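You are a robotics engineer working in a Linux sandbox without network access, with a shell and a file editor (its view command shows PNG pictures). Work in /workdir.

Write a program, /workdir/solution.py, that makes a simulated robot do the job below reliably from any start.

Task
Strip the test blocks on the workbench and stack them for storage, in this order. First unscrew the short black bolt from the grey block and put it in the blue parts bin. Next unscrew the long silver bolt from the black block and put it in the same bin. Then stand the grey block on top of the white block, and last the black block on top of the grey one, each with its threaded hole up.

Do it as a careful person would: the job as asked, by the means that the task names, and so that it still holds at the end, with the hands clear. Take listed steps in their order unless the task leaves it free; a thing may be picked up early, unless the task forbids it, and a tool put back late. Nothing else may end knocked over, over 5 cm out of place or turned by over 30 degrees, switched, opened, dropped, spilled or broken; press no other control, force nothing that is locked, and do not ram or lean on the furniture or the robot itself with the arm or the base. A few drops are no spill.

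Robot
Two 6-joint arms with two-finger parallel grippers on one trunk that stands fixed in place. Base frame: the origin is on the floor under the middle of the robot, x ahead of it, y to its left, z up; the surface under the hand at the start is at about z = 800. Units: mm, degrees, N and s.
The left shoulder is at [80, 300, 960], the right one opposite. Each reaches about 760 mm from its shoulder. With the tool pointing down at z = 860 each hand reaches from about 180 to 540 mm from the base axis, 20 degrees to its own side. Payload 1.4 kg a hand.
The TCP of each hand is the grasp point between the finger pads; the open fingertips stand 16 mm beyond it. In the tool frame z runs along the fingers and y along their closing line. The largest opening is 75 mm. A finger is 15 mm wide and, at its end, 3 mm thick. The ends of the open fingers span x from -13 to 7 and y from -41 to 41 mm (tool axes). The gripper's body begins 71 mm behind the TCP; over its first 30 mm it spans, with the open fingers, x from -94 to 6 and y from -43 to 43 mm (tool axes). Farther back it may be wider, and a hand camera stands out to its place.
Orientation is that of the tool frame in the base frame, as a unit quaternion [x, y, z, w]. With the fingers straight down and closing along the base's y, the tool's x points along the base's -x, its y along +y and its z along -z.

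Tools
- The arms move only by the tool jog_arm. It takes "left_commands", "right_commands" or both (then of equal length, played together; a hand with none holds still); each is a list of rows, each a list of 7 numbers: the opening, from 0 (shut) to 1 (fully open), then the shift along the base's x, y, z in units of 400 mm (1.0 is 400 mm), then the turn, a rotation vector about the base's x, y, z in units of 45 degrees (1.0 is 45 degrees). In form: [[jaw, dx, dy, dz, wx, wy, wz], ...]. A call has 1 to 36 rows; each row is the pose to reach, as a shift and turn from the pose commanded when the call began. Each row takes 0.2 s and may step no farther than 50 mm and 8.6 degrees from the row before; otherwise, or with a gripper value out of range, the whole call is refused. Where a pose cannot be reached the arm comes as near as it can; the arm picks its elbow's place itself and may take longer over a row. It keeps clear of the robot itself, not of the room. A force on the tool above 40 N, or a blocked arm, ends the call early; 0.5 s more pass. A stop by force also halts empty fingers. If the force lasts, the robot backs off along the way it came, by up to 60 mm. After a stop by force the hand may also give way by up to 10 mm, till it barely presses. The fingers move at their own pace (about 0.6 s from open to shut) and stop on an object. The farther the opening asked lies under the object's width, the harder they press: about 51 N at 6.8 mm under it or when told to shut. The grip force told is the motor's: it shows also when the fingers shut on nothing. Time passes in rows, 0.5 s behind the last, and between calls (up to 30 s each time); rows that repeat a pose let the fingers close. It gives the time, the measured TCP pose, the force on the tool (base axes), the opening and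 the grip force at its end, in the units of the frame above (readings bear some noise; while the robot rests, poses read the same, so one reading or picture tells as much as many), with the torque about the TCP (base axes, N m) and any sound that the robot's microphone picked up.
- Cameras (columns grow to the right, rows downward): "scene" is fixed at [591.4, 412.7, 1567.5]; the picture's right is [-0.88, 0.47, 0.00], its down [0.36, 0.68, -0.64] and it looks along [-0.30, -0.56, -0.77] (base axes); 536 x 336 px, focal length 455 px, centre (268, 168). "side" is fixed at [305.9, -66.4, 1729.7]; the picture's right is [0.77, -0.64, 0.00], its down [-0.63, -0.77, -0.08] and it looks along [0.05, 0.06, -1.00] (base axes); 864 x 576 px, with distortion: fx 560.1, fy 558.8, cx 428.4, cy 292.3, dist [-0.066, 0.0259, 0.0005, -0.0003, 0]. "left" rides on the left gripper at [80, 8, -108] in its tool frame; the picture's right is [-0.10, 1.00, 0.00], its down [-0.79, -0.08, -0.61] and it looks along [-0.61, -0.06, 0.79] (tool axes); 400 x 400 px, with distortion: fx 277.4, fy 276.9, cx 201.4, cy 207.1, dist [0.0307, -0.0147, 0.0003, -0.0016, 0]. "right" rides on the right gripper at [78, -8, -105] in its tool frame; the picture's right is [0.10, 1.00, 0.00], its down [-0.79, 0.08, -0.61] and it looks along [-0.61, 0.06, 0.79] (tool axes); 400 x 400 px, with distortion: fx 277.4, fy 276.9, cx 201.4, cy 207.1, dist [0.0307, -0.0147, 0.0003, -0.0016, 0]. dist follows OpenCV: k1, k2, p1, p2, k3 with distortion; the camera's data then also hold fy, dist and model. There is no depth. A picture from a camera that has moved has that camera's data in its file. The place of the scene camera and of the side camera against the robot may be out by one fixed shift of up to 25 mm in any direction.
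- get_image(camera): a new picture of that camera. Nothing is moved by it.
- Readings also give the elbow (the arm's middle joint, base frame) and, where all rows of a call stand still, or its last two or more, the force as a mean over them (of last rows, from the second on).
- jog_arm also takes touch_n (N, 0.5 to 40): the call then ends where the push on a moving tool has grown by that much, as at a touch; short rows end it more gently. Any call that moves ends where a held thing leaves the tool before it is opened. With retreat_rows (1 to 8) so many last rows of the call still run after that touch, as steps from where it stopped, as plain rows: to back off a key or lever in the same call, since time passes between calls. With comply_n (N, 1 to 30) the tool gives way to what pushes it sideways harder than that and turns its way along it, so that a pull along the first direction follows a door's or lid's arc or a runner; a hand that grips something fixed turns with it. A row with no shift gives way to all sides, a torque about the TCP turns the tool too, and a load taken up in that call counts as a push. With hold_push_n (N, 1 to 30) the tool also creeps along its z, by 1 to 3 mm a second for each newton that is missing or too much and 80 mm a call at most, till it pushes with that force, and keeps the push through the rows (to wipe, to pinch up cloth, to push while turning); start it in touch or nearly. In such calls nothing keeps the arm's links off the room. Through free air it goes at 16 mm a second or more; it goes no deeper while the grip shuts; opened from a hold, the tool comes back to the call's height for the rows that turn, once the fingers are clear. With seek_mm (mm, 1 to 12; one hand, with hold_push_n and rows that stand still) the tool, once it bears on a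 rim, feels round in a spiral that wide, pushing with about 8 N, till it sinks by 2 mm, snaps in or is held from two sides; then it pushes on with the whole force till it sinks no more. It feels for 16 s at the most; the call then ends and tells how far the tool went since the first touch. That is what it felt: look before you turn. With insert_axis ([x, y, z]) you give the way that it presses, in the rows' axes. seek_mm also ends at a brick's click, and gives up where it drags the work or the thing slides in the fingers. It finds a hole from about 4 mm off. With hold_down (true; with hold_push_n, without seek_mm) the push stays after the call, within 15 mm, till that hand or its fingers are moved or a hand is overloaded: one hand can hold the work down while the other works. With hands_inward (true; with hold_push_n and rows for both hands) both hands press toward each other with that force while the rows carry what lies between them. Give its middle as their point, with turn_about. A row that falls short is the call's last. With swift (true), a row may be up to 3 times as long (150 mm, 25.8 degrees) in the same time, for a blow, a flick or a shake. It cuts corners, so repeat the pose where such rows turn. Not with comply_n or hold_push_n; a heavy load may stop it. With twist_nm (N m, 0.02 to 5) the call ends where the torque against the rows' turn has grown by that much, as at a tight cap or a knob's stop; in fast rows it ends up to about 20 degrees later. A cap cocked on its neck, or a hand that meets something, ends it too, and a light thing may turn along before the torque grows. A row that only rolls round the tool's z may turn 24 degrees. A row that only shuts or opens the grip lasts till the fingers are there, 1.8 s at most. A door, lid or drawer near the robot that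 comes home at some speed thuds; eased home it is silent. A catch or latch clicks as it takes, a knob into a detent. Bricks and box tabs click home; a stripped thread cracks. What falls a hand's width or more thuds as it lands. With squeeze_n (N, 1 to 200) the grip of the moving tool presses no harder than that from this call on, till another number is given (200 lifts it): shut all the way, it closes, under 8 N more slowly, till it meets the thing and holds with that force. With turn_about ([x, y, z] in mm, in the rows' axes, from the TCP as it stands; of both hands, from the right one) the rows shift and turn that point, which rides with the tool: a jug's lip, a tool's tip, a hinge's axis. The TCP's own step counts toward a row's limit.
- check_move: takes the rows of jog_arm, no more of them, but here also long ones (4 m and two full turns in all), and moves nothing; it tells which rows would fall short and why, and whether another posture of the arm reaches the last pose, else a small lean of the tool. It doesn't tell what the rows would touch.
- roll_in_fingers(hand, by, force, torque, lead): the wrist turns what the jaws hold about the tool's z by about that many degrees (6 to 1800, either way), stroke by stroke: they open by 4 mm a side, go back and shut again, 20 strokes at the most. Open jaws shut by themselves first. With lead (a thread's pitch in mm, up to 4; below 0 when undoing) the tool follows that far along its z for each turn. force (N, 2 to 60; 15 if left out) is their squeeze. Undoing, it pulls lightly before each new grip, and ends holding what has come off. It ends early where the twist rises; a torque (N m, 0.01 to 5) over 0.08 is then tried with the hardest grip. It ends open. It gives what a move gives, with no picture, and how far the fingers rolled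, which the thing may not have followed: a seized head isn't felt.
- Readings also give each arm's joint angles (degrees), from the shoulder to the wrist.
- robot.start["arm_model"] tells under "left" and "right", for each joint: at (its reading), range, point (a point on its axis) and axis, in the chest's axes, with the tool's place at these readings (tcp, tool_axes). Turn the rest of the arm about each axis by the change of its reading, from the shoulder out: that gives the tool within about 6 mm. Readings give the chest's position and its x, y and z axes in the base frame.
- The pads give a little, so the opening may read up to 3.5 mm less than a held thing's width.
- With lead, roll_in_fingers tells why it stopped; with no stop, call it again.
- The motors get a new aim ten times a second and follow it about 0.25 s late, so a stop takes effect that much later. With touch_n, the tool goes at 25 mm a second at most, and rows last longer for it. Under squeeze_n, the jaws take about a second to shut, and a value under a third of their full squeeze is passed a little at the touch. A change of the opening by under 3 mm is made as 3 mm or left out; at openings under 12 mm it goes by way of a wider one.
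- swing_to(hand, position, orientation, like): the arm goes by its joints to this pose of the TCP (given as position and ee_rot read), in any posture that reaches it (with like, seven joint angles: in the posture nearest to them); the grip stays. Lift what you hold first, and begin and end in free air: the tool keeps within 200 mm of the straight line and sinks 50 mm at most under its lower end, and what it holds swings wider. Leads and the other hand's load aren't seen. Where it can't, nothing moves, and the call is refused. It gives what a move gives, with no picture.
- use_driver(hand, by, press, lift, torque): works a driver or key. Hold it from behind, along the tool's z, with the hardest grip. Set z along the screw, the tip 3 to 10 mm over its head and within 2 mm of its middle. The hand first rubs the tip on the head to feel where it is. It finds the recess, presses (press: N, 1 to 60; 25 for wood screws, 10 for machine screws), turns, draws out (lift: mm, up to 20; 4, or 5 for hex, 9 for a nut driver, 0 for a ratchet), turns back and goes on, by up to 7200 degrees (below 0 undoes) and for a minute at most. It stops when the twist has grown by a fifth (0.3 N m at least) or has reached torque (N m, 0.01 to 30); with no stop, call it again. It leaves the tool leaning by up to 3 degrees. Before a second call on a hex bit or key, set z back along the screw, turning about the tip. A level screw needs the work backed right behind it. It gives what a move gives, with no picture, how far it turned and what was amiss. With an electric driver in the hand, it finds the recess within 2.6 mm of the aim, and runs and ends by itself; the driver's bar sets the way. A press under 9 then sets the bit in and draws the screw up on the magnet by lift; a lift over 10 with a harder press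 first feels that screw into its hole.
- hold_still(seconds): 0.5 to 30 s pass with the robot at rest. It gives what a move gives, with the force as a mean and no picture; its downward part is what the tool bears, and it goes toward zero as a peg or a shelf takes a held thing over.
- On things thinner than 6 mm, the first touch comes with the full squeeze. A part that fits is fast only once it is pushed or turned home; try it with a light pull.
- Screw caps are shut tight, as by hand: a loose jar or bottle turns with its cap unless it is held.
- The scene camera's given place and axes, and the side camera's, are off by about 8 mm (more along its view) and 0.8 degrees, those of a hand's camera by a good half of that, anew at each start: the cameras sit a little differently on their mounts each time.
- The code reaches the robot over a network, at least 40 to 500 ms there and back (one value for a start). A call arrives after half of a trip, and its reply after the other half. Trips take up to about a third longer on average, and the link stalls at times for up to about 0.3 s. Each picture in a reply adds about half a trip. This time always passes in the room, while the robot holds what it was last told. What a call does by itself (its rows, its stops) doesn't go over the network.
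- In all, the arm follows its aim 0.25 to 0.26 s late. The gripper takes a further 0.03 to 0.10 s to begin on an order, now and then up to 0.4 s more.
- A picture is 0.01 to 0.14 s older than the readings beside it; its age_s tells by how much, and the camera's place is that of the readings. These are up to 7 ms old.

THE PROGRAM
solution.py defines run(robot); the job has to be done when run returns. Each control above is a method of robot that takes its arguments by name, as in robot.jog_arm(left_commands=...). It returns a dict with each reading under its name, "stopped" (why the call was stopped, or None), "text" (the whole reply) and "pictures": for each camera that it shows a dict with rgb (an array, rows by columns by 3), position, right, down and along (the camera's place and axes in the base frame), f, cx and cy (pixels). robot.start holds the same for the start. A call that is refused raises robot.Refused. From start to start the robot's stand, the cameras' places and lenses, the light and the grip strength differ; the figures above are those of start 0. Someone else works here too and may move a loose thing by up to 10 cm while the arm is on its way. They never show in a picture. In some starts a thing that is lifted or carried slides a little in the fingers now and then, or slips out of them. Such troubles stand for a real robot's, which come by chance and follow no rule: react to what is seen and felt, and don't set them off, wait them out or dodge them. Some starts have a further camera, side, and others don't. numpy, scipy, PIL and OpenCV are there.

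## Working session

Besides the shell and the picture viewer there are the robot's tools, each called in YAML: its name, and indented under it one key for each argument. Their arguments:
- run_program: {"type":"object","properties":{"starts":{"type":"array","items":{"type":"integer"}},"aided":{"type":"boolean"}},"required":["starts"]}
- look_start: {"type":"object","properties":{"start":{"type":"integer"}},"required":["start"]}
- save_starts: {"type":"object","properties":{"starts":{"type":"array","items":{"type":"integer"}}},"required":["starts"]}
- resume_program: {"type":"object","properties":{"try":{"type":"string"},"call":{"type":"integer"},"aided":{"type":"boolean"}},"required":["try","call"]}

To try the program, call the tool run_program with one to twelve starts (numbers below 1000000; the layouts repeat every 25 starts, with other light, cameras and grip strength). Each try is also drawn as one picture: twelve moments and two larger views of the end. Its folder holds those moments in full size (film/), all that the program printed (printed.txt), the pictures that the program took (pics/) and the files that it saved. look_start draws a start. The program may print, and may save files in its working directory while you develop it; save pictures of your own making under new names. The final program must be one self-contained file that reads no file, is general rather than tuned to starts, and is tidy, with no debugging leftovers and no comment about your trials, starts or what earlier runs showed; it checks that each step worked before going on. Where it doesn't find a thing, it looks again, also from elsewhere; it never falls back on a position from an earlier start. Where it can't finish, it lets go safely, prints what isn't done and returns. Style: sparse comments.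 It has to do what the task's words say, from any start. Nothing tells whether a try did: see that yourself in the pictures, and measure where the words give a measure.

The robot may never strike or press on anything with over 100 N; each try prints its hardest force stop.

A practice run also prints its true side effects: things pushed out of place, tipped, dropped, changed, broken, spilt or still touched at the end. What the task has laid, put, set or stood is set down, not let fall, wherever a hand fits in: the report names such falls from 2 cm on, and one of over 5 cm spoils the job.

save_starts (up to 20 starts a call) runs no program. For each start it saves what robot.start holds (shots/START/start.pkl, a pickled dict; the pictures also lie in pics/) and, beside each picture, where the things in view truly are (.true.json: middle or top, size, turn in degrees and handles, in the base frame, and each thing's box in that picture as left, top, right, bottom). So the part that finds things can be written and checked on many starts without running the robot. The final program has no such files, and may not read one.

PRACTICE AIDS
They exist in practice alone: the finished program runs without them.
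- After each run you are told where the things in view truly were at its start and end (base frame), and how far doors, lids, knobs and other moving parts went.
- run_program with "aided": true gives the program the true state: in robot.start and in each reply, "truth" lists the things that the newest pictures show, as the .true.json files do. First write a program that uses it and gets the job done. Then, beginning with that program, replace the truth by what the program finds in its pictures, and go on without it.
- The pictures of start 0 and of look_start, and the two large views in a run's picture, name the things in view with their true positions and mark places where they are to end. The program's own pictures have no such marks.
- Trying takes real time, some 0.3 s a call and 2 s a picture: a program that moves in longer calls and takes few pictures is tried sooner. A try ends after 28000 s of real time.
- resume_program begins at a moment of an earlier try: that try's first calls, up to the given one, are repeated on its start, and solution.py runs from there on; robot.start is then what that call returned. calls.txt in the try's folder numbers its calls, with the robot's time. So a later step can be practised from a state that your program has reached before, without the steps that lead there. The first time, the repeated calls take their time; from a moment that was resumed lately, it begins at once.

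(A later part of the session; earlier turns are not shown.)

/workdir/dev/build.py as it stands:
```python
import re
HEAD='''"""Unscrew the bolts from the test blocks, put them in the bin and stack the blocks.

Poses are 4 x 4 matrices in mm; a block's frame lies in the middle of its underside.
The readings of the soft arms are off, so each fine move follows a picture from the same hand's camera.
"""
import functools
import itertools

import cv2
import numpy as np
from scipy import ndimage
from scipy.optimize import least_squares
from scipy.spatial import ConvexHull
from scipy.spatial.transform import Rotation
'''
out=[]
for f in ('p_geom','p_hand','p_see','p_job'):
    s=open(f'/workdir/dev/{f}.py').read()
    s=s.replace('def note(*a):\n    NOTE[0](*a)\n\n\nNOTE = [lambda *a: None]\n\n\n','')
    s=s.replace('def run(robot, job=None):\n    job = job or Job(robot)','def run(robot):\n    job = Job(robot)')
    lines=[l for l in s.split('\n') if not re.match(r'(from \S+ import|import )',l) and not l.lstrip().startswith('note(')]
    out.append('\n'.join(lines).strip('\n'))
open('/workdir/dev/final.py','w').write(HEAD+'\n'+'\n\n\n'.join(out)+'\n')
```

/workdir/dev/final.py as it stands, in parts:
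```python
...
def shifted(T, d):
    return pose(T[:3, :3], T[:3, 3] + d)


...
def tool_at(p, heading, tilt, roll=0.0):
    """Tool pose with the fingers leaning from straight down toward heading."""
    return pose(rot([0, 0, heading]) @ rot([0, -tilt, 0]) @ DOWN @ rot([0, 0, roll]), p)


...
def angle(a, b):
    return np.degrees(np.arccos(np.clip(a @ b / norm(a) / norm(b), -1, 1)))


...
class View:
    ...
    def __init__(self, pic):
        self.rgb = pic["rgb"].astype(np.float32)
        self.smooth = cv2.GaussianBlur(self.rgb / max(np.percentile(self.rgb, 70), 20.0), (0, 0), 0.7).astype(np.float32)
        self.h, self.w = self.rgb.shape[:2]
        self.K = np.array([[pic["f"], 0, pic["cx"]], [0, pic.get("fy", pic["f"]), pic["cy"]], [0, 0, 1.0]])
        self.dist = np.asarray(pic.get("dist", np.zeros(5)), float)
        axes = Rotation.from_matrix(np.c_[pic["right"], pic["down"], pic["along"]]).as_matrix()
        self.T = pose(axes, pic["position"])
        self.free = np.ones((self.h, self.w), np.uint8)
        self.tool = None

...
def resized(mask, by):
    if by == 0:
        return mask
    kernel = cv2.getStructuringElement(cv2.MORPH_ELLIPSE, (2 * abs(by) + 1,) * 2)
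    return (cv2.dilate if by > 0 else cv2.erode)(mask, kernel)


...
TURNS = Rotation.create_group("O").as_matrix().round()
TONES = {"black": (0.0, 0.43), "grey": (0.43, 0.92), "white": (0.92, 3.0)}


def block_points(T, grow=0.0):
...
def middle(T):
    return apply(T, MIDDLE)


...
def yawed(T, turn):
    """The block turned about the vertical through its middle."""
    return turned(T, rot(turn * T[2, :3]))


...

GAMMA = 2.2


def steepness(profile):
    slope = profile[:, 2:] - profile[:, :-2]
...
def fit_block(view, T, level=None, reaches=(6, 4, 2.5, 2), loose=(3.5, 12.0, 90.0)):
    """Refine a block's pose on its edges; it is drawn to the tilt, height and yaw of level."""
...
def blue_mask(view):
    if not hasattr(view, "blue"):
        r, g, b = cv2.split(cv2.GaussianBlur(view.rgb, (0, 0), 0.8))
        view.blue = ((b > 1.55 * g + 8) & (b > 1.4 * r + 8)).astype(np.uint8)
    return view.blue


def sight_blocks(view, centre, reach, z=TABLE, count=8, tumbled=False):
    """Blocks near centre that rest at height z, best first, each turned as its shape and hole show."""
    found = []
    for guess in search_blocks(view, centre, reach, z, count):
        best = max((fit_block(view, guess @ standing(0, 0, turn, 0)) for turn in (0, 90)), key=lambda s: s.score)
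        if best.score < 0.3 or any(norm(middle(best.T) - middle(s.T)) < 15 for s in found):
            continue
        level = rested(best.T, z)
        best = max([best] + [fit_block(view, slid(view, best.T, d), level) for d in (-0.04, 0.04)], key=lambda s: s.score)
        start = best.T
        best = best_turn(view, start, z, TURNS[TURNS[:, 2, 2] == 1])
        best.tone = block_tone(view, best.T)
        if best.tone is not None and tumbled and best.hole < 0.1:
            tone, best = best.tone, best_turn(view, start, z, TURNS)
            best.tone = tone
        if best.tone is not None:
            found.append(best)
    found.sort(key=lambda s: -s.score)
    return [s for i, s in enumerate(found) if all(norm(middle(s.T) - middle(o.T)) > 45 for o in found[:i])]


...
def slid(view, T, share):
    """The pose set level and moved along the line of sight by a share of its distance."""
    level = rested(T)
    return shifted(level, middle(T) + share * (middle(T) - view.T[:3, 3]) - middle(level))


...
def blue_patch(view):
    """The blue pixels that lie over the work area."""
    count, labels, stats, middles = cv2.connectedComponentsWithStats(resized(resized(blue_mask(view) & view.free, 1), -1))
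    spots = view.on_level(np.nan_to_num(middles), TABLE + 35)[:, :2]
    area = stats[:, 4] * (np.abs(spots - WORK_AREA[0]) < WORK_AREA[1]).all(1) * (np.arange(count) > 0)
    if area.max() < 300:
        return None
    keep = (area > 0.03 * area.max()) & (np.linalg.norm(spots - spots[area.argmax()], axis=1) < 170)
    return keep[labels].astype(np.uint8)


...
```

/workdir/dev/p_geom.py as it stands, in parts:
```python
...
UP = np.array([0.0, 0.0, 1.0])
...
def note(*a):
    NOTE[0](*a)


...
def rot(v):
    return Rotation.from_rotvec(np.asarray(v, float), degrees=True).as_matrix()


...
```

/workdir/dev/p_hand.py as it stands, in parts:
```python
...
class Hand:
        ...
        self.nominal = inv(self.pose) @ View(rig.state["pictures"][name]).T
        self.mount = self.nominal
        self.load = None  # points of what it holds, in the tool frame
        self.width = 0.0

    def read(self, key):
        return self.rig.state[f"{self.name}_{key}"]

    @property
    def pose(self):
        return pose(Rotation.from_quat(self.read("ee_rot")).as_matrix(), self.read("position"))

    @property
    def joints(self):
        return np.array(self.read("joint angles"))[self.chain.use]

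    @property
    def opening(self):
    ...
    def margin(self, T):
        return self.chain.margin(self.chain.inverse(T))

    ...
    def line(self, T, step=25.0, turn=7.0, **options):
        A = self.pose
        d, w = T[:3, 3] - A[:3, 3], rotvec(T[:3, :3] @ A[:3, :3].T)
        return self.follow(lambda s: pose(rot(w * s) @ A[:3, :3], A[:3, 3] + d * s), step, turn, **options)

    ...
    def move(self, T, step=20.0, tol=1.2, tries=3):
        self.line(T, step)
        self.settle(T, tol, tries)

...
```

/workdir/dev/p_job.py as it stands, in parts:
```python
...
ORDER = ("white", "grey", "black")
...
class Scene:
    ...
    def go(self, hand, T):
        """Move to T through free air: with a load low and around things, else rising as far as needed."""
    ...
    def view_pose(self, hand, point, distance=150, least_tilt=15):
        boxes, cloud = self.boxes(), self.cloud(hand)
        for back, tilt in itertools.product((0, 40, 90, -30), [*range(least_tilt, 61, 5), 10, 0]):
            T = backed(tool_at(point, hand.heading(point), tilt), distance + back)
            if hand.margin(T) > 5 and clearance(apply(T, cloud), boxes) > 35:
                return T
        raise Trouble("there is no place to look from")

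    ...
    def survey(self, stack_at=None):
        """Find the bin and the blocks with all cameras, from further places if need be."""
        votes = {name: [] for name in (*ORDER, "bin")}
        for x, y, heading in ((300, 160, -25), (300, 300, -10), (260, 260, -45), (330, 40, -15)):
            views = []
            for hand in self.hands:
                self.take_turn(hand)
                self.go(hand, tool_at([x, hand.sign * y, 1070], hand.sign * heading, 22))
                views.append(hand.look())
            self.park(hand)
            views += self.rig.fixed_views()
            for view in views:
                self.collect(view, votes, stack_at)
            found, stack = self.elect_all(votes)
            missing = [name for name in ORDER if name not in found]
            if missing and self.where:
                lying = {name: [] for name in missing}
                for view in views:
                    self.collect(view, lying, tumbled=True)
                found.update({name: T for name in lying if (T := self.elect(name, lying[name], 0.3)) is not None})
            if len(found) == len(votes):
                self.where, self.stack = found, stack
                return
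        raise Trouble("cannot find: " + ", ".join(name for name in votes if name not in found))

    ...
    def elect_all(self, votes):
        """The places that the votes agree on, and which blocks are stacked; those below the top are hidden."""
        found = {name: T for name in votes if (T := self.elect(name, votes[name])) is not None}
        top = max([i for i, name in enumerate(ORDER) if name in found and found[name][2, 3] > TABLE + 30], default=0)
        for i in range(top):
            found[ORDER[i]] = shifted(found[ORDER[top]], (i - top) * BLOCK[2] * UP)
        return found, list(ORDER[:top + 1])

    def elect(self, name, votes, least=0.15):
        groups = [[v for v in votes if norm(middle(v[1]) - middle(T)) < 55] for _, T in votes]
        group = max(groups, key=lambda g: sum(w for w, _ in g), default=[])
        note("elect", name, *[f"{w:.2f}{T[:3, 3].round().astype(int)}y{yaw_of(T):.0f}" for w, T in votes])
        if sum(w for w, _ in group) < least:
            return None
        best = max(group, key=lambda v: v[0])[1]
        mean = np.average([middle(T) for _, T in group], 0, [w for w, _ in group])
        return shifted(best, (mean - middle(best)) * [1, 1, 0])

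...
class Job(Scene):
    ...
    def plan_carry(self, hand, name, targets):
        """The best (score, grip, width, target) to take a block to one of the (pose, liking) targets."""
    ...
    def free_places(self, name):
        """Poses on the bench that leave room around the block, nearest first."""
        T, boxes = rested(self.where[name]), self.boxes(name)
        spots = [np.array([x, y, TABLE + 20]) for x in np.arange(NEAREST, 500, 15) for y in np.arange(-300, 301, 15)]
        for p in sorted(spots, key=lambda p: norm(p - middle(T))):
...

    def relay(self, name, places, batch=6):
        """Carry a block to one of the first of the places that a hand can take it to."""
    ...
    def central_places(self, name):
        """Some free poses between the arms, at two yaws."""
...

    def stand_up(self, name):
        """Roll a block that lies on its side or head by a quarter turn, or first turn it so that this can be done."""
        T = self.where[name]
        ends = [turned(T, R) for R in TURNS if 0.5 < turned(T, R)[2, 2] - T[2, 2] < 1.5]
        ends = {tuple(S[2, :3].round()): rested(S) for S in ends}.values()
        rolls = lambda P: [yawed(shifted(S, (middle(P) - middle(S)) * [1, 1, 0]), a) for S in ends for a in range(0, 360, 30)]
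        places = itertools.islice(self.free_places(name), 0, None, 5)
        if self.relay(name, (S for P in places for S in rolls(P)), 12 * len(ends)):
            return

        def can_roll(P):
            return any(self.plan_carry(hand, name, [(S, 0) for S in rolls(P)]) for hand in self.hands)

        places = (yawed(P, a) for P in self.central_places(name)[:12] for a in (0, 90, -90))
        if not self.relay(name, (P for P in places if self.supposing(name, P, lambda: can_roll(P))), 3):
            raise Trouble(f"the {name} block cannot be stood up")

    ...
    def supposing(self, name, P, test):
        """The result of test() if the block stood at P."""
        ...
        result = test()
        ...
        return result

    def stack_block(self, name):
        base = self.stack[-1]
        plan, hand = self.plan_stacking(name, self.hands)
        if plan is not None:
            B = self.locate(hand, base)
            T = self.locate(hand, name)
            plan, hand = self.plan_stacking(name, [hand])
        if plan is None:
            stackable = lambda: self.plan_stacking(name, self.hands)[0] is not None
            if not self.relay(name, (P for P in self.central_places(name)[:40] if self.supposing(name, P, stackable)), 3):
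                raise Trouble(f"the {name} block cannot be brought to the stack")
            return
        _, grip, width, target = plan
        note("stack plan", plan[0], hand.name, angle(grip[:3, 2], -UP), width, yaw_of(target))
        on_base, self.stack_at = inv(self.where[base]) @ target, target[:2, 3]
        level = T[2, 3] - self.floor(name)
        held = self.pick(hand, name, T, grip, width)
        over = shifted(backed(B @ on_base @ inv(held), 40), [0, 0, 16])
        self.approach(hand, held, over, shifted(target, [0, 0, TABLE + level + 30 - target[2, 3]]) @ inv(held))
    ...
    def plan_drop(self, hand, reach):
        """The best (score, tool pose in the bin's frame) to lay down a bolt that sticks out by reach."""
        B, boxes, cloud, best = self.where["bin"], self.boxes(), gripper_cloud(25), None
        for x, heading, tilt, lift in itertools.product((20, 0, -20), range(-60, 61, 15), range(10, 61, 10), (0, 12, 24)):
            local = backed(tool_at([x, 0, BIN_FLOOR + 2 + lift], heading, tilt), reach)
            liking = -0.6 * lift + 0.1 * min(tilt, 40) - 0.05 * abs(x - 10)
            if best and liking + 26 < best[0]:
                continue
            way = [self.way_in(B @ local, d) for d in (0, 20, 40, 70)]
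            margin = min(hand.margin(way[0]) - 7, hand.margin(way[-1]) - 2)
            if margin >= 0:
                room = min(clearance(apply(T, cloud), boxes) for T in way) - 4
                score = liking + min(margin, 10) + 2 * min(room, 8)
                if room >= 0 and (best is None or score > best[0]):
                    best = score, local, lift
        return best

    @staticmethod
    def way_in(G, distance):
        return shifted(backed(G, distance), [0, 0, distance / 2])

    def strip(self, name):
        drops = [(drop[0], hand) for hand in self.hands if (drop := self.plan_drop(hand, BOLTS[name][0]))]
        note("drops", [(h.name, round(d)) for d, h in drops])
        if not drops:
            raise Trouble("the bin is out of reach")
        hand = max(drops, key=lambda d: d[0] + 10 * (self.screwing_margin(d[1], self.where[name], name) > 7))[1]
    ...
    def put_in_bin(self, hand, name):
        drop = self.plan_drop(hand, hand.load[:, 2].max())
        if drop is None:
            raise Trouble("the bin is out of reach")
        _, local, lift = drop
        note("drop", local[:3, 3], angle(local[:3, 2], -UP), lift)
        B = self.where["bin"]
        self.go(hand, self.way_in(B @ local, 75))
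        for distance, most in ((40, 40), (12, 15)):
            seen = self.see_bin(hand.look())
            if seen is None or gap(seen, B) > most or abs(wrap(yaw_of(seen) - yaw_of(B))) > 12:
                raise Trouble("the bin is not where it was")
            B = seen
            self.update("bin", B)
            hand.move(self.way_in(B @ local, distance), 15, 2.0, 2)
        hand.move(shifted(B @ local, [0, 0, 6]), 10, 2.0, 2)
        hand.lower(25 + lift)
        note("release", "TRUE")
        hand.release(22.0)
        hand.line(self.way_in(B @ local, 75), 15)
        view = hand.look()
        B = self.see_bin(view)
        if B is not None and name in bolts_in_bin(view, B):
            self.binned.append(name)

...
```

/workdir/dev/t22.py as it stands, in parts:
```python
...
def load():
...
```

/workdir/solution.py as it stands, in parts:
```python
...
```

resume_program:
  try: "024_start36"
  call: 323
  aided: true

```text
start 36: the program ran to its end; ended at 711 s after 23 calls; force stops 0; side effects: none; picture: runs/026_start36/film.png
truly, at the start (base frame, mm): test block middle [430.0, 50.0, 834.0], turned -90.0 degrees; short bolt middle [422.0, 32.0, 870.0], turned -90.0 degrees; parts bin middle [589.0, -50.0, 838.0], turned -90.0 degrees; test block middle [430.0, -150.0, 834.0], turned -90.0 degrees; long bolt middle [422.0, -168.0, 880.0], turned -90.0 degrees; test block middle [550.0, 170.0, 834.0], turned -90.0 degrees; dowel pin middle [572.0, -629.0, 831.0], turned -90.0 degrees; pin rack middle [572.0, -685.0, 811.0], turned -90.0 degrees
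truly, at the end (base frame, mm): test block middle [366.0, -27.0, 834.0], turned -93.0 degrees; short bolt middle [563.0, -52.0, 808.0], turned -162.0 degrees; parts bin middle [593.0, -49.0, 838.0], turned -90.0 degrees; test block middle [418.0, -157.0, 834.0], turned -96.0 degrees; long bolt middle [573.0, -40.0, 807.0], turned 73.0 degrees; test block middle [550.0, 170.0, 834.0], turned -90.0 degrees; vise release button middle [865.0, -23.0, 848.0], slid to -0.0 (shut 0.0, open 6.0); vise handle middle [914.0, -136.0, 847.0], turned to 0.0 degrees (shut 0.0, open 360.0); vise jaw middle [914.0, 46.0, 833.0], slid to 61.6 (shut 0.0, open 97.0)
truly, parts that move: vise release button slides from 0 (shut) to 6 (open) mm: -0 at the start, -0 to -0 on the way, -0 at the end; vise jaw slides from 0 (shut) to 97 (open) mm: 61.6 at the start, 61.6 to 61.6 on the way, 61.6 at the end; vise handle turns from 0 (shut) to 360 (open) degrees: 0 at the start, 0 to 0 on the way, 0 at the end
'CHECKPOINT':
             ^^^^^^^^^^^^^^^^^^
ValueError: The truth value of an array with more than one element is ambiguous. Use a.any() or a.all()
```

```bash
cd /workdir; grep -v TRUTH runs/026_start36/notes.txt | cut -c1-150
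```

```text
[323 680s v-1] resumed /workdir/runs/024_start36/job_323.pkl 680.50 680.50
[323 680s v-1] drop [-24.5   0.   61.4] 30.00 12
[323 680s v-1] go right [527.9 -53.2 963.9] spare 3.00 2
[324 686s v-1] play 19 [528. -53. 964.] 30 [46. 46. 61.] -> [527. -57. 972.] 29 [47. 42. 66.] [3. 1. 2.]
[325 686s v0] bin [583.  -66.3 794.4] 0.77 [3.  3.3] 0.80 0.79
[326 688s v0] play 6 [544. -61. 913.] 27 [54. 43. 61.] -> [544. -56. 916.] 28 [54. 42. 61.] [1. 0. 1.]
[327 689s v0] play 1 [544. -61. 913.] 27 [54. 43. 61.] -> [545. -61. 912.] 28 [54. 43. 60.] [-2. -1.  0.]
[328 689s v1] bin [585.8 -63.2 795.1] 0.58 [4.3 2.9] 0.79 0.94
[329 691s v1] play 4 [561. -60. 875.] 26 [61. 37. 60.] -> [561. -61. 878.] 26 [61. 36. 61.] [-2. -1.  2.]
[330 692s v1] play 1 [561. -60. 875.] 26 [61. 37. 60.] -> [560. -62. 872.] 26 [61. 38. 59.] [-3. -0.  1.]
[331 692s v1] play 1 [561. -60. 875.] 26 [61. 37. 60.] -> [562. -60. 872.] 26 [61. 38. 59.] [9. 6. 0.]
[332 693s v1] play 1 [566. -60. 864.] 26 [63. 36. 59.] -> [562. -61. 867.] 26 [62. 38. 58.] [-6. -2. -0.]
[333 694s v1] play 1 [566. -60. 864.] 26 [63. 36. 59.] -> [568. -59. 864.] 26 [64. 34. 60.] [2. 1. 1.]
[334 695s v1] play 1 [566. -60. 864.] 26 [63. 36. 59.] -> [565. -61. 856.] 25 [63. 37. 58.] [-4. -2. -2.]
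[335 696s v1] play 2 [565. -61. 852.] 25 [63. 38. 57.] -> [566. -61. 857.] 26 [63. 38. 57.] [5. 3. 2.]
[336 697s v1] play 3 [565. -61. 853.] 26 [63. 39. 57.] -> [566. -61. 855.] 26 [62. 40. 56.] [-1.  0.  0.]
[337 699s v1] play 3 [565. -61. 851.] 26 [62. 41. 55.] -> [566. -61. 852.] 26 [62. 41. 55.] [-2. -0.  0.]
[338 700s v1] play 3 [565. -61. 848.] 26 [62. 42. 54.] -> [566. -60. 851.] 26 [62. 42. 54.] [-0. -0.  1.]
[339 701s v1] play 3 [565. -61. 847.] 26 [61. 43. 53.] -> [565. -61. 846.] 26 [61. 44. 53.] [0. 1. 1.]
[340 702s v1] play 3 [565. -61. 842.] 26 [61. 44. 52.] -> [564. -60. 842.] 26 [61. 45. 52.] [-8. -4.  1.]
[341 704s v1] play 3 [564. -61. 838.] 26 [61. 45. 51.] -> [565. -61. 841.] 26 [61. 45. 51.] [-1.  1.  2.]
[342 705s v1] play 3 [565. -61. 837.] 26 [61. 46. 50.] -> [566. -61. 841.] 27 [61. 46. 50.] [2. 1. 5.]
[342 705s v1] release short[564,-52,807]y-167t84 parts[593,-49,838]y-90t0 long[574,-55,826]y-34t30
[343 706s v1] play 2 [0. 0. 0.] 180 None -> [565. -61. 836.] 26 [62. 45. 51.] [-2. -0.  2.]
[344 709s v1] play 12 [533. -57. 963.] 26 None -> [529. -62. 933.] 23 [62. 21. 79.] [ 7.  3. -1.]
[345 709s v2] bin [560.9 -77.6 773.3] 0.81 [6.9 5.6] 0.93 0.82
[345 709s v2] areas {'grey': 363, 'black': 250}
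[346 711s v2] Traceback (most recent call last):
  File "/workdir/dev/runner.py", line 44, in main
    (fn or p_job.run)(robot,job)
    ~~~~~~~~~~~~~~~~~^^^^^^^^^^^
  File "solution.py", line 13, in test
    job.rig.call('hold_still',seconds=1); note(h.joints,h.pose[:3,3])
                                          ~~~~^^^^^^^^^^^^^^^^^^^^^^^
  File "/workdir/dev/p_geom.py", line 24, in note
    NOTE[0](*a)
    ~~~~~~~^^^^
  File "/workdir/dev/runner.py", line 15, in note
    if a and a[0]=='CHECKPOINT':
             ^^^^^^^^^^^^^^^^^^
ValueError: The truth value of an  with more than one element is ambiguous. Use a.any() or a.all()

[346 711s v2] real time 22.57
```

```bash
cd /workdir/dev; python - <<'E'
def edit(f,*pairs):
    s=open(f).read()
    for a,b in pairs:
        assert s.count(a)==1,(a,s.count(a))
        s=s.replace(a,b)
    open(f,'w').write(s)
edit('p_hand.py',('''    @property
    def holds(self):''','''    def eased(self, T, most):
        """T with the tool leaning by up to most degrees more, where T would stretch the arm."""
        poses = [T @ pose(rot([0, -lean, 0])) for lean in np.linspace(0, most, 7)]
        return max(poses, key=lambda P: min(self.margin(P), 20))

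    @property
    def holds(self):'''))
edit('p_job.py',
('''        self.go(hand, self.way_in(B @ local, 75))
''','''        self.go(hand, hand.eased(self.way_in(B @ local, 75), 12))
'''),
('''            hand.move(self.way_in(B @ local, distance), 15, 2.0, 2)''','''            hand.move(hand.eased(self.way_in(B @ local, distance), distance / 4), 15, 2.0, 2)'''),
('''        hand.line(self.way_in(B @ local, 75), 15)''','''        hand.line(hand.eased(self.way_in(B @ local, 75), 18), 15)'''),
('if hand.margin(T) > 5 and clearance','if hand.margin(T) > 10 and clearance'),
)
E
cat > /tmp/d.py <<'E'
import sys,pickle,glob; sys.path.insert(0,'/workdir/dev')
from p_job import *
job=pickle.load(open('/workdir/runs/024_start36/job_323.pkl','rb')); h=job.hands[1]
T=tool_at([533,-57,963],25,26); P=h.eased(T,18); print(h.margin(T),h.margin(P),angle(P[:3,2],-UP))
bad=0
for h in job.hands:
  h.load=None
  for x in range(300,700,50):
    row=''
    for y in range(-300,301,50):
        try: T=job.view_pose(h,np.array([x,y,845.])); row+=f' {angle(T[:3,2],-UP):3.0f}'
        except Trouble: row+='   -'
    print(h.name[0],x,row)
E
python /tmp/d.py
```

```text
13.122080365623503 24.349579580639386 28.999999999999996
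l 300   35  30  25  20  15  15  15  15  15  15  15  15  15
l 350   40  30  25  20  20  15  15  15  15  15  15  15  15
l 400   40  35  30  25  20  15  15  15  15  15  15  15  15
l 450   45  40  35  30  25  20  20  15  15  15  15  15  15
l 500   50  45  40  35  30  25  20  20  15  15  15  15  15
l 550   55  50  45  40  35  30  25  25  20  20  20  20  15
l 600   55  55  50  45  40  35  30  30  25  25  25  20  20
l 650   60  60  55  50  45  40  40  35  35  30  30  30  30
r 300   15  15  15  15  15  15  15  15  15  20  25  30  35
r 350   15  15  15  15  15  15  15  15  20  20  25  30  40
r 400   15  15  15  15  15  15  15  15  20  25  30  35  40
r 450   15  15  15  15  15  15  20  20  25  30  35  40  45
r 500   15  15  15  15  15  20  20  25  30  35  40  45  50
r 550   15  20  20  20  20  25  25  30  35  40  45  50  55
r 600   20  20  25  25  25  30  30  35  40  45  50  55  60
r 650   30  30  30  30  35  35  40  40  45  50  55  60  60
```

```bash
cd /workdir/dev; python build.py; python - <<'E'
import ast,collections,re
src=open('final.py').read(); t=ast.parse(src)
words=collections.Counter(re.findall(r'[A-Za-z_]\w*',src))
for n in ast.walk(t):
    if isinstance(n,(ast.FunctionDef,ast.ClassDef)) and words[n.name]<2: print('unused def',n.name)
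    if isinstance(n,ast.FunctionDef):
        st={x.id for x in ast.walk(n) if isinstance(x,ast.Name) and isinstance(x.ctx,ast.Store)}|{a.arg for a in n.args.args}
        ld={x.id for x in ast.walk(n) if isinstance(x,ast.Name) and isinstance(x.ctx,ast.Load)}
        u=st-ld-{'_','self'}
        if u: print(n.name,u)
for n in t.body:
    if isinstance(n,ast.Assign) and isinstance(n.targets[0],ast.Name) and words[n.targets[0].id]<2: print('unused const',n.targets[0].id)
at={x.attr for x in ast.walk(t) if isinstance(x,ast.Attribute) and isinstance(x.ctx,ast.Store)}-{x.attr for x in ast.walk(t) if isinstance(x,ast.Attribute) and isinstance(x.ctx,ast.Load)}
print(at)
E
grep -n "#" final.py; awk 'length>120 {print NR": "length}' final.py; sed -n 1,40p final.py
```

```text
unused def run
elect {'name'}
set()
18:STEP = np.array([12.0, 2.6])  # the top is lower by the second number on the hole's side of this x
20:BOLTS = {"grey": (30.0, 18.0), "black": (49.0, 37.0)}  # length, and head above the block when screwed in
25:WORK_AREA = (np.array([495.0, 0.0]), np.array([225.0, 400.0]))  # middle and half size
258:        self.load = None  # points of what it holds, in the tool frame
828:PRESS = 3.0  # how far a stroke is aimed downward, to keep the block flat on the bench
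829:THREAD = 9.8  # from this far out on, a bolt is tried with a pull after each stroke
830:NEAREST = 350.0  # blocks are not set down closer to the robot than this
860:        self.heads = {name: head for name, (_, head) in BOLTS.items()}  # bolts that are still in their blocks
1074:        self.placed = 1  # how many blocks of the stack are known to be well set
1075:        self.dead_ends = []  # where a bolt seemed to lie but none could be taken
1078:        self.refuge = None  # where a block that hangs over the stack can be lowered instead
1080:    # Carrying blocks
1217:        likings = (0, 4, 8, 4) if name == ORDER[1] else (3, 0, 3, 0)  # the stepped tops lean less when they are crossed
1280:    # Bolts
1377:                if due is not None:  # a grip beside the bolt's axis makes the block creep
1545:    # The whole job
164: 121
668: 122
713: 122
1203: 126
1238: 122
1291: 122
"""Unscrew the bolts from the test blocks, put them in the bin and stack the blocks.

Poses are 4 x 4 matrices in mm; a block's frame lies in the middle of its underside.
The readings of the soft arms are off, so each fine move follows a picture from the same hand's camera.
"""
import functools
import itertools

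import cv2
import numpy as np
from scipy import ndimage
from scipy.optimize import least_squares
from scipy.spatial import ConvexHull
from scipy.spatial.transform import Rotation

TABLE = 800.0
BLOCK = np.array([55.7, 61.7, 67.0])
STEP = np.array([12.0, 2.6])  # the top is lower by the second number on the hole's side of this x
HOLE = np.array([-8.0, -18.0])
BOLTS = {"grey": (30.0, 18.0), "black": (49.0, 37.0)}  # length, and head above the block when screwed in
PITCH = 1.25
BIN_SIDE = np.array([[-63, 47, 0], [-69, 51, 37], [-55, 52, 72], [66, 51, 73], [45, 53, 0], [-40, 53, 0]], float)
BIN_HULL = np.r_[BIN_SIDE, BIN_SIDE * [1, -1, 1]]
BIN_FLOOR = 5.0
WORK_AREA = (np.array([495.0, 0.0]), np.array([225.0, 400.0]))  # middle and half size
FULL = 75.0
FINGERTIPS = np.array([[6.0, -39.25, 16.0], [6.0, 39.25, 16.0]])
UP = np.array([0.0, 0.0, 1.0])
DOWN = np.diag([-1.0, 1.0, -1.0])


def rot(v):
    return Rotation.from_rotvec(np.asarray(v, float), degrees=True).as_matrix()


def rotvec(R):
    return Rotation.from_matrix(R).as_rotvec(degrees=True)


def pose(R=np.eye(3), p=(0, 0, 0)):
```

```bash
cd /workdir/dev; awk 'length>120' final.py; python - <<'E'
def edit(f,*pairs):
    s=open(f).read()
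    for a,b in pairs:
        assert s.count(a)==1,(a,s.count(a))
        s=s.replace(a,b)
    open(f,'w').write(s)
edit('p_job.py',
('self.elect(name, lying[name], 0.3)','self.elect(lying[name], 0.3)'),
('self.elect(name, votes[name])','self.elect(votes[name])'),
('    def elect(self, name, votes, least=0.15):','    @staticmethod\n    def elect(votes, least=0.15):'),
('note("elect", name, ','note("elect", '),
('''        rolls = lambda P: [yawed(shifted(S, (middle(P) - middle(S)) * [1, 1, 0]), a) for S in ends for a in range(0, 360, 30)]
        places = itertools.islice(self.free_places(name), 0, None, 5)
        if self.relay(name, (S for P in places for S in rolls(P)), 12 * len(ends)):
            return

        def can_roll(P):
            return any(self.plan_carry(hand, name, [(S, 0) for S in rolls(P)]) for hand in self.hands)

''','''
        def rolls(P):
            there = [shifted(S, (middle(P) - middle(S)) * [1, 1, 0]) for S in ends]
            return [yawed(S, turn) for S in there for turn in range(0, 360, 30)]

        def can_roll(P):
            return any(self.plan_carry(hand, name, [(S, 0) for S in rolls(P)]) for hand in self.hands)

        places = itertools.islice(self.free_places(name), 0, None, 5)
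        if self.relay(name, (S for P in places for S in rolls(P)), 12 * len(ends)):
            return
'''),
('''        likings = (0, 4, 8, 4) if name == ORDER[1] else (3, 0, 3, 0)  # the stepped tops lean less when they are crossed
''','''        likings = (0, 4, 8, 4) if name == ORDER[1] else (3, 0, 3, 0)  # crossed steps make the stack lean less
'''),
('''            if not self.relay(name, (P for P in self.central_places(name)[:40] if self.supposing(name, P, stackable)), 3):
''','''            places = (P for P in self.central_places(name)[:40] if self.supposing(name, P, stackable))
            if not self.relay(name, places, 3):
'''),
('''        for x, heading, tilt, lift in itertools.product((20, 0, -20), range(-60, 61, 15), range(10, 61, 10), (0, 12, 24)):
''','''        options = itertools.product((20, 0, -20), range(-60, 61, 15), range(10, 61, 10), (0, 12, 24))
        for x, heading, tilt, lift in options:
'''),
)
edit('p_geom.py',
('''        self.smooth = cv2.GaussianBlur(self.rgb / max(np.percentile(self.rgb, 70), 20.0), (0, 0), 0.7).astype(np.float32)
''','''        exposure = max(np.percentile(self.rgb, 70), 20.0)
        self.smooth = cv2.GaussianBlur(self.rgb / exposure, (0, 0), 0.7).astype(np.float32)
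'''))
edit('p_see.py',
('GAMMA = 2.2\n\n\n',''),
('"white": (0.92, 3.0)}\n','"white": (0.92, 3.0)}\nGAMMA = 2.2\n'),
('''        best = max([best] + [fit_block(view, slid(view, best.T, d), level) for d in (-0.04, 0.04)], key=lambda s: s.score)
        start = best.T
''','''        fits = [best] + [fit_block(view, slid(view, best.T, d), level) for d in (-0.04, 0.04)]
        start = max(fits, key=lambda s: s.score).T
'''),
('''    count, labels, stats, middles = cv2.connectedComponentsWithStats(resized(resized(blue_mask(view) & view.free, 1), -1))
''','''    blue = resized(resized(blue_mask(view) & view.free, 1), -1)
    count, labels, stats, middles = cv2.connectedComponentsWithStats(blue)
'''))
E
python build.py; awk 'length>120' final.py; python -c "import final"; cp final.py ../solution.py; md5sum ../solution.py
```

```text
        self.smooth = cv2.GaussianBlur(self.rgb / max(np.percentile(self.rgb, 70), 20.0), (0, 0), 0.7).astype(np.float32)
        best = max([best] + [fit_block(view, slid(view, best.T, d), level) for d in (-0.04, 0.04)], key=lambda s: s.score)
    count, labels, stats, middles = cv2.connectedComponentsWithStats(resized(resized(blue_mask(view) & view.free, 1), -1))
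        rolls = lambda P: [yawed(shifted(S, (middle(P) - middle(S)) * [1, 1, 0]), a) for S in ends for a in range(0, 360, 30)]
            if not self.relay(name, (P for P in self.central_places(name)[:40] if self.supposing(name, P, stackable)), 3):
        for x, heading, tilt, lift in itertools.product((20, 0, -20), range(-60, 61, 15), range(10, 61, 10), (0, 12, 24)):
0a9eb13f30f97696a2981a5c1f6bf5cd  ../solution.py
```

run_program:
  starts: [1040,1141,1242,1343,1444,1545,1646,1747,1848,1949,2050,2151]

```text
start 1040: the program ran to its end; ended at 761 s after 389 calls; force stops 0; side effects: none; picture: runs/027_start1040/film.png
truly, at the start (base frame, mm): test block middle [430.0, 50.0, 834.0], turned -90.0 degrees; short bolt middle [422.0, 32.0, 870.0], turned -90.0 degrees; parts bin middle [589.0, -50.0, 838.0], turned -90.0 degrees; test block middle [430.0, -150.0, 834.0], turned -90.0 degrees; long bolt middle [422.0, -168.0, 880.0], turned -90.0 degrees; test block middle [550.0, 170.0, 834.0], turned -90.0 degrees
truly, at the end (base frame, mm): test block middle [552.0, 169.0, 901.0], turned 0.0 degrees; short bolt middle [581.0, -47.0, 808.0], turned -132.0 degrees; parts bin middle [590.0, -50.0, 838.0], turned -90.0 degrees; test block middle [552.0, 165.0, 967.0], turned -1.0 degrees; long bolt middle [580.0, -62.0, 807.0], turned 79.0 degrees; test block middle [550.0, 170.0, 834.0], turned -90.0 degrees; dowel pin middle [572.0, -629.0, 831.0], turned -90.0 degrees; dowel pin middle [572.0, -657.0, 831.0], turned -90.0 degrees
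truly, parts that move: vise release button slides from 0 (shut) to 6 (open) mm: -0 at the start, -0 to -0 on the way, -0 at the end; vise handle turns from 0 (shut) to 360 (open) degrees: 0 at the start, 0 to 0 on the way, 0 at the end; vise jaw slides from 0 (shut) to 97 (open) mm: 61.6 at the start, 61.6 to 61.6 on the way, 61.6 at the end
Done.

start 1141: the program ran to its end; ended at 741 s after 413 calls; force stops 0; side effects: none; picture: runs/027_start1141/film.png
truly, at the start (base frame, mm): test block middle [430.0, 0.0, 834.0], turned -90.0 degrees; short bolt middle [422.0, -18.0, 870.0], turned -90.0 degrees; parts bin middle [589.0, -100.0, 838.0], turned -90.0 degrees; test block middle [430.0, -200.0, 834.0], turned -90.0 degrees; long bolt middle [422.0, -218.0, 880.0], turned -90.0 degrees; test block middle [550.0, 120.0, 834.0], turned -90.0 degrees; dowel pin middle [572.0, -679.0, 831.0], turned -90.0 degrees
truly, at the end (base frame, mm): test block middle [552.0, 120.0, 901.0], turned 0.0 degrees; short bolt middle [609.0, -100.0, 808.0], turned -176.0 degrees; parts bin middle [589.0, -100.0, 838.0], turned -90.0 degrees; test block middle [552.0, 116.0, 967.0], turned 0.0 degrees; long bolt middle [573.0, -84.0, 807.0], turned -133.0 degrees; test block middle [550.0, 120.0, 834.0], turned -90.0 degrees
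truly, parts that move: vise release button slides from 0 (shut) to 6 (open) mm: -0 at the start, -0 to -0 on the way, -0 at the end; vise handle turns from 0 (shut) to 360 (open) degrees: 0 at the start, 0 to 0 on the way, 0 at the end; vise jaw slides from 0 (shut) to 97 (open) mm: 61.6 at the start, 61.6 to 61.6 on the way, 61.6 at the end
Done.

start 1242: the program ran to its end; ended at 883 s after 404 calls; force stops 0; side effects: none; picture: runs/027_start1242/film.png
truly, at the start (base frame, mm): test block middle [430.0, 50.0, 834.0], turned -90.0 degrees; short bolt middle [422.0, 32.0, 870.0], turned -90.0 degrees; parts bin middle [589.0, -50.0, 838.0], turned -90.0 degrees; test block middle [430.0, -150.0, 834.0], turned -90.0 degrees; long bolt middle [422.0, -168.0, 880.0], turned -90.0 degrees; test block middle [550.0, 170.0, 834.0], turned -90.0 degrees; dowel pin middle [572.0, -629.0, 831.0], turned -90.0 degrees; dowel pin middle [572.0, -657.0, 831.0], turned -90.0 degrees; dowel pin middle [572.0, -685.0, 831.0], turned -90.0 degrees; pin rack middle [572.0, -685.0, 811.0], turned -90.0 degrees
truly, at the end (base frame, mm): test block middle [553.0, 171.0, 901.0], turned 0.0 degrees; short bolt middle [579.0, -48.0, 808.0], turned -166.0 degrees; parts bin middle [590.0, -50.0, 838.0], turned -90.0 degrees; test block middle [550.0, 168.0, 967.0], turned -93.0 degrees; long bolt middle [571.0, -75.0, 807.0], turned -87.0 degrees; test block middle [550.0, 170.0, 834.0], turned -90.0 degrees; dowel pin middle [572.0, -629.0, 831.0], turned -90.0 degrees; dowel pin middle [572.0, -657.0, 831.0], turned -90.0 degrees
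truly, parts that move: vise release button slides from 0 (shut) to 6 (open) mm: -0 at the start, -0 to -0 on the way, -0 at the end; vise handle turns from 0 (shut) to 360 (open) degrees: 0 at the start, 0 to 0 on the way, 0 at the end; vise jaw slides from 0 (shut) to 97 (open) mm: 61.6 at the start, 61.6 to 61.6 on the way, 61.6 at the end
Done.

start 1343: the program ran to its end; ended at 820 s after 424 calls; force stops 0; side effects: none; picture: runs/027_start1343/film.png
truly, at the start (base frame, mm): test block middle [430.0, 50.0, 834.0], turned -90.0 degrees; short bolt middle [422.0, 32.0, 870.0], turned -90.0 degrees; parts bin middle [589.0, -50.0, 838.0], turned -90.0 degrees; test block middle [430.0, -150.0, 834.0], turned -90.0 degrees; long bolt middle [422.0, -168.0, 880.0], turned -90.0 degrees; test block middle [550.0, 170.0, 834.0], turned -90.0 degrees; dowel pin middle [572.0, -629.0, 831.0], turned -90.0 degrees; dowel pin middle [572.0, -657.0, 831.0], turned -90.0 degrees; dowel pin middle [572.0, -685.0, 831.0], turned -90.0 degrees; pin rack middle [572.0, -685.0, 811.0], turned -90.0 degrees
truly, at the end (base frame, mm): test block middle [551.0, 170.0, 901.0], turned -1.0 degrees; short bolt middle [572.0, -63.0, 808.0], turned 110.0 degrees; parts bin middle [591.0, -50.0, 838.0], turned -90.0 degrees; test block middle [555.0, 167.0, 968.0], turned -2.0 degrees; long bolt middle [575.0, -41.0, 807.0], turned -99.0 degrees; test block middle [550.0, 170.0, 834.0], turned -90.0 degrees; dowel pin middle [572.0, -629.0, 831.0], turned -90.0 degrees; dowel pin middle [572.0, -657.0, 831.0], turned -90.0 degrees
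truly, parts that move: vise release button slides from 0 (shut) to 6 (open) mm: -0 at the start, -0 to -0 on the way, -0 at the end; vise handle turns from 0 (shut) to 360 (open) degrees: 0 at the start, 0 to 0 on the way, 0 at the end; vise jaw slides from 0 (shut) to 97 (open) mm: 61.6 at the start, 61.6 to 61.6 on the way, 61.6 at the end
Done.

start 1444: the program ran to its end; ended at 912 s after 427 calls; force stops 0; side effects: none; picture: runs/027_start1444/film.png
truly, at the start (base frame, mm): test block middle [430.0, 50.0, 834.0], turned -90.0 degrees; short bolt middle [422.0, 32.0, 870.0], turned -90.0 degrees; parts bin middle [589.0, -50.0, 838.0], turned -90.0 degrees; test block middle [430.0, -150.0, 834.0], turned -90.0 degrees; long bolt middle [422.0, -168.0, 880.0], turned -90.0 degrees; test block middle [550.0, 170.0, 834.0], turned -90.0 degrees; dowel pin middle [572.0, -629.0, 831.0], turned -90.0 degrees; dowel pin middle [572.0, -657.0, 831.0], turned -90.0 degrees; dowel pin middle [572.0, -685.0, 831.0], turned -90.0 degrees; pin rack middle [572.0, -685.0, 811.0], turned -90.0 degrees
truly, at the end (base frame, mm): test block middle [553.0, 171.0, 901.0], turned 88.0 degrees; short bolt middle [579.0, -57.0, 808.0], turned -77.0 degrees; parts bin middle [592.0, -49.0, 838.0], turned -90.0 degrees; test block middle [555.0, 169.0, 967.0], turned -5.0 degrees; long bolt middle [574.0, -32.0, 807.0], turned 78.0 degrees; test block middle [550.0, 170.0, 834.0], turned -90.0 degrees; dowel pin middle [572.0, -629.0, 831.0], turned -90.0 degrees; dowel pin middle [572.0, -657.0, 831.0], turned -90.0 degrees
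truly, parts that move: vise release button slides from 0 (shut) to 6 (open) mm: -0 at the start, -0 to -0 on the way, -0 at the end; vise handle turns from 0 (shut) to 360 (open) degrees: 0 at the start, 0 to 0 on the way, 0 at the end; vise jaw slides from 0 (shut) to 97 (open) mm: 61.6 at the start, 61.6 to 61.6 on the way, 61.6 at the end
Done.

start 1545: the program ran to its end; ended at 792 s after 406 calls; force stops 0; side effects: none; picture: runs/027_start1545/film.png
truly, at the start (base frame, mm): test block middle [430.0, 50.0, 834.0], turned -90.0 degrees; short bolt middle [422.0, 32.0, 870.0], turned -90.0 degrees; parts bin middle [589.0, -50.0, 838.0], turned -90.0 degrees; test block middle [430.0, -150.0, 834.0], turned -90.0 degrees; long bolt middle [422.0, -168.0, 880.0], turned -90.0 degrees; test block middle [550.0, 170.0, 834.0], turned -90.0 degrees; dowel pin middle [572.0, -629.0, 831.0], turned -90.0 degrees; pin rack middle [572.0, -685.0, 811.0], turned -90.0 degrees
truly, at the end (base frame, mm): test block middle [553.0, 169.0, 901.0], turned 0.0 degrees; short bolt middle [575.0, -64.0, 808.0], turned 112.0 degrees; parts bin middle [592.0, -49.0, 838.0], turned -90.0 degrees; test block middle [552.0, 167.0, 967.0], turned -90.0 degrees; long bolt middle [575.0, -45.0, 807.0], turned 172.0 degrees; test block middle [550.0, 170.0, 834.0], turned -90.0 degrees; dowel pin middle [572.0, -629.0, 831.0], turned -90.0 degrees; dowel pin middle [572.0, -657.0, 831.0], turned -90.0 degrees
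truly, parts that move: vise release button slides from 0 (shut) to 6 (open) mm: -0 at the start, -0 to -0 on the way, -0 at the end; vise handle turns from 0 (shut) to 360 (open) degrees: 0 at the start, 0 to 0 on the way, 0 at the end; vise jaw slides from 0 (shut) to 97 (open) mm: 61.6 at the start, 61.6 to 61.6 on the way, 61.6 at the end
Done.

start 1646: the program ran to its end; ended at 782 s after 381 calls; force stops 0; side effects: none; picture: runs/027_start1646/film.png
truly, at the start (base frame, mm): test block middle [430.0, 50.0, 834.0], turned -90.0 degrees; short bolt middle [422.0, 32.0, 870.0], turned -90.0 degrees; parts bin middle [589.0, -50.0, 838.0], turned -90.0 degrees; test block middle [430.0, -150.0, 834.0], turned -90.0 degrees; long bolt middle [422.0, -168.0, 880.0], turned -90.0 degrees; test block middle [550.0, 170.0, 834.0], turned -90.0 degrees
truly, at the end (base frame, mm): test block middle [554.0, 170.0, 901.0], turned 0.0 degrees; short bolt middle [573.0, -56.0, 808.0], turned 110.0 degrees; parts bin middle [591.0, -50.0, 838.0], turned -90.0 degrees; test block middle [555.0, 168.0, 968.0], turned -89.0 degrees; long bolt middle [601.0, -28.0, 807.0], turned 122.0 degrees; test block middle [550.0, 170.0, 834.0], turned -90.0 degrees; dowel pin middle [572.0, -629.0, 831.0], turned -90.0 degrees; dowel pin middle [572.0, -657.0, 831.0], turned -90.0 degrees
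truly, parts that move: vise release button slides from 0 (shut) to 6 (open) mm: -0 at the start, -0 to -0 on the way, -0 at the end; vise handle turns from 0 (shut) to 360 (open) degrees: 0 at the start, 0 to 0 on the way, 0 at the end; vise jaw slides from 0 (shut) to 97 (open) mm: 61.6 at the start, 61.6 to 61.6 on the way, 61.6 at the end
Done.

start 1747: the program ran to its end; ended at 770 s after 420 calls; force stops 0; side effects: none; picture: runs/027_start1747/film.png
truly, at the start (base frame, mm): test block middle [430.0, 50.0, 834.0], turned -90.0 degrees; short bolt middle [422.0, 32.0, 870.0], turned -90.0 degrees; parts bin middle [589.0, -50.0, 838.0], turned -90.0 degrees; test block middle [430.0, -150.0, 834.0], turned -90.0 degrees; long bolt middle [422.0, -168.0, 880.0], turned -90.0 degrees; test block middle [550.0, 170.0, 834.0], turned -90.0 degrees
truly, at the end (base frame, mm): test block middle [553.0, 171.0, 901.0], turned 1.0 degrees; short bolt middle [582.0, -50.0, 808.0], turned 172.0 degrees; parts bin middle [590.0, -50.0, 838.0], turned -90.0 degrees; test block middle [549.0, 168.0, 967.0], turned 0.0 degrees; long bolt middle [576.0, -35.0, 807.0], turned 21.0 degrees; test block middle [550.0, 170.0, 834.0], turned -90.0 degrees; dowel pin middle [572.0, -629.0, 831.0], turned -90.0 degrees; dowel pin middle [572.0, -657.0, 831.0], turned -90.0 degrees
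truly, parts that move: vise release button slides from 0 (shut) to 6 (open) mm: -0 at the start, -0 to -0 on the way, -0 at the end; vise handle turns from 0 (shut) to 360 (open) degrees: 0 at the start, 0 to 0 on the way, 0 at the end; vise jaw slides from 0 (shut) to 97 (open) mm: 61.6 at the start, 61.6 to 61.6 on the way, 61.6 at the end
Done.

start 1848: the program ran to its end; ended at 772 s after 412 calls; force stops 0; side effects: none; picture: runs/027_start1848/film.png
truly, at the start (base frame, mm): test block middle [430.0, 50.0, 834.0], turned -90.0 degrees; short bolt middle [422.0, 32.0, 870.0], turned -90.0 degrees; parts bin middle [589.0, -50.0, 838.0], turned -90.0 degrees; test block middle [430.0, -150.0, 834.0], turned -90.0 degrees; long bolt middle [422.0, -168.0, 880.0], turned -90.0 degrees; test block middle [550.0, 170.0, 834.0], turned -90.0 degrees; dowel pin middle [572.0, -629.0, 831.0], turned -90.0 degrees; dowel pin middle [572.0, -657.0, 831.0], turned -90.0 degrees; dowel pin middle [572.0, -685.0, 831.0], turned -90.0 degrees; pin rack middle [572.0, -685.0, 811.0], turned -90.0 degrees
truly, at the end (base frame, mm): test block middle [551.0, 170.0, 901.0], turned 0.0 degrees; short bolt middle [572.0, -47.0, 808.0], turned -165.0 degrees; parts bin middle [591.0, -49.0, 838.0], turned -90.0 degrees; test block middle [549.0, 167.0, 967.0], turned 0.0 degrees; long bolt middle [583.0, -35.0, 807.0], turned 153.0 degrees; test block middle [550.0, 170.0, 834.0], turned -90.0 degrees; dowel pin middle [572.0, -629.0, 831.0], turned -90.0 degrees; dowel pin middle [572.0, -657.0, 831.0], turned -90.0 degrees
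truly, parts that move: vise release button slides from 0 (shut) to 6 (open) mm: -0 at the start, -0 to -0 on the way, -0 at the end; vise handle turns from 0 (shut) to 360 (open) degrees: 0 at the start, 0 to 0 on the way, 0 at the end; vise jaw slides from 0 (shut) to 97 (open) mm: 61.6 at the start, 61.6 to 61.6 on the way, 61.6 at the end
Done.

start 1949: the program ran to its end; ended at 774 s after 437 calls; force stops 0; side effects: none; picture: runs/027_start1949/film.png
truly, at the start (base frame, mm): test block middle [430.0, 50.0, 834.0], turned -90.0 degrees; short bolt middle [422.0, 32.0, 870.0], turned -90.0 degrees; parts bin middle [589.0, -50.0, 838.0], turned -90.0 degrees; test block middle [430.0, -150.0, 834.0], turned -90.0 degrees; long bolt middle [422.0, -168.0, 880.0], turned -90.0 degrees; test block middle [550.0, 170.0, 834.0], turned -90.0 degrees; dowel pin middle [572.0, -629.0, 831.0], turned -90.0 degrees; pin rack middle [572.0, -685.0, 811.0], turned -90.0 degrees
truly, at the end (base frame, mm): test block middle [552.0, 170.0, 901.0], turned 0.0 degrees; short bolt middle [583.0, -59.0, 808.0], turned 105.0 degrees; parts bin middle [589.0, -50.0, 838.0], turned -90.0 degrees; test block middle [550.0, 165.0, 967.0], turned -1.0 degrees; long bolt middle [579.0, -12.0, 807.0], turned 97.0 degrees; test block middle [550.0, 170.0, 834.0], turned -90.0 degrees; dowel pin middle [572.0, -629.0, 831.0], turned -90.0 degrees; dowel pin middle [572.0, -657.0, 831.0], turned -90.0 degrees
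truly, parts that move: vise release button slides from 0 (shut) to 6 (open) mm: -0 at the start, -0 to -0 on the way, -0 at the end; vise handle turns from 0 (shut) to 360 (open) degrees: 0 at the start, 0 to 0 on the way, 0 at the end; vise jaw slides from 0 (shut) to 97 (open) mm: 61.6 at the start, 61.6 to 61.6 on the way, 61.6 at the end
Done.

start 2050: the program ran to its end; ended at 708 s after 377 calls; force stops 0; side effects: none; picture: runs/027_start2050/film.png
truly, at the start (base frame, mm): test block middle [380.0, 0.0, 834.0], turned -90.0 degrees; short bolt middle [372.0, -18.0, 870.0], turned -90.0 degrees; parts bin middle [539.0, -100.0, 838.0], turned -90.0 degrees; test block middle [380.0, -200.0, 834.0], turned -90.0 degrees; long bolt middle [372.0, -218.0, 880.0], turned -90.0 degrees; test block middle [500.0, 120.0, 834.0], turned -90.0 degrees
truly, at the end (base frame, mm): test block middle [503.0, 119.0, 901.0], turned 1.0 degrees; short bolt middle [528.0, -96.0, 807.0], turned -152.0 degrees; parts bin middle [541.0, -99.0, 838.0], turned -90.0 degrees; test block middle [504.0, 117.0, 967.0], turned 0.0 degrees; long bolt middle [535.0, -101.0, 814.0], turned -77.0 degrees; test block middle [500.0, 120.0, 834.0], turned -90.0 degrees; dowel pin middle [522.0, -679.0, 831.0], turned -90.0 degrees; dowel pin middle [522.0, -707.0, 831.0], turned -90.0 degrees
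truly, parts that move: vise release button slides from 0 (shut) to 6 (open) mm: -0 at the start, -0 to -0 on the way, -0 at the end; vise handle turns from 0 (shut) to 360 (open) degrees: 0 at the start, 0 to 0 on the way, 0 at the end; vise jaw slides from 0 (shut) to 97 (open) mm: 61.6 at the start, 61.6 to 61.6 on the way, 61.6 at the end
Done.

start 2151: the program ran to its end; ended at 765 s after 404 calls; force stops 0; side effects: none; picture: runs/027_start2151/film.png
truly, at the start (base frame, mm): test block middle [430.0, 0.0, 834.0], turned -90.0 degrees; short bolt middle [422.0, -18.0, 870.0], turned -90.0 degrees; parts bin middle [589.0, -100.0, 838.0], turned -90.0 degrees; test block middle [430.0, -200.0, 834.0], turned -90.0 degrees; long bolt middle [422.0, -218.0, 880.0], turned -90.0 degrees; test block middle [550.0, 120.0, 834.0], turned -90.0 degrees; dowel pin middle [572.0, -679.0, 831.0], turned -90.0 degrees
truly, at the end (base frame, mm): test block middle [551.0, 119.0, 901.0], turned 0.0 degrees; short bolt middle [606.0, -97.0, 808.0], turned -171.0 degrees; parts bin middle [591.0, -100.0, 838.0], turned -90.0 degrees; test block middle [552.0, 115.0, 967.0], turned -90.0 degrees; long bolt middle [566.0, -105.0, 807.0], turned -84.0 degrees; test block middle [550.0, 120.0, 834.0], turned -90.0 degrees
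truly, parts that move: bench scale tare button slides from 0 (shut) to 2 (open) mm: -0 at the start, -0 to -0 on the way, -0 at the end; vise release button slides from 0 (shut) to 6 (open) mm: -0 at the start, -0 to -0 on the way, -0 at the end; vise handle turns from 0 (shut) to 360 (open) degrees: 0 at the start, 0 to 0 on the way, 0 at the end; vise jaw slides from 0 (shut) to 97 (open) mm: 61.6 at the start, 61.6 to 61.6 on the way, 61.6 at the end
Done.
```

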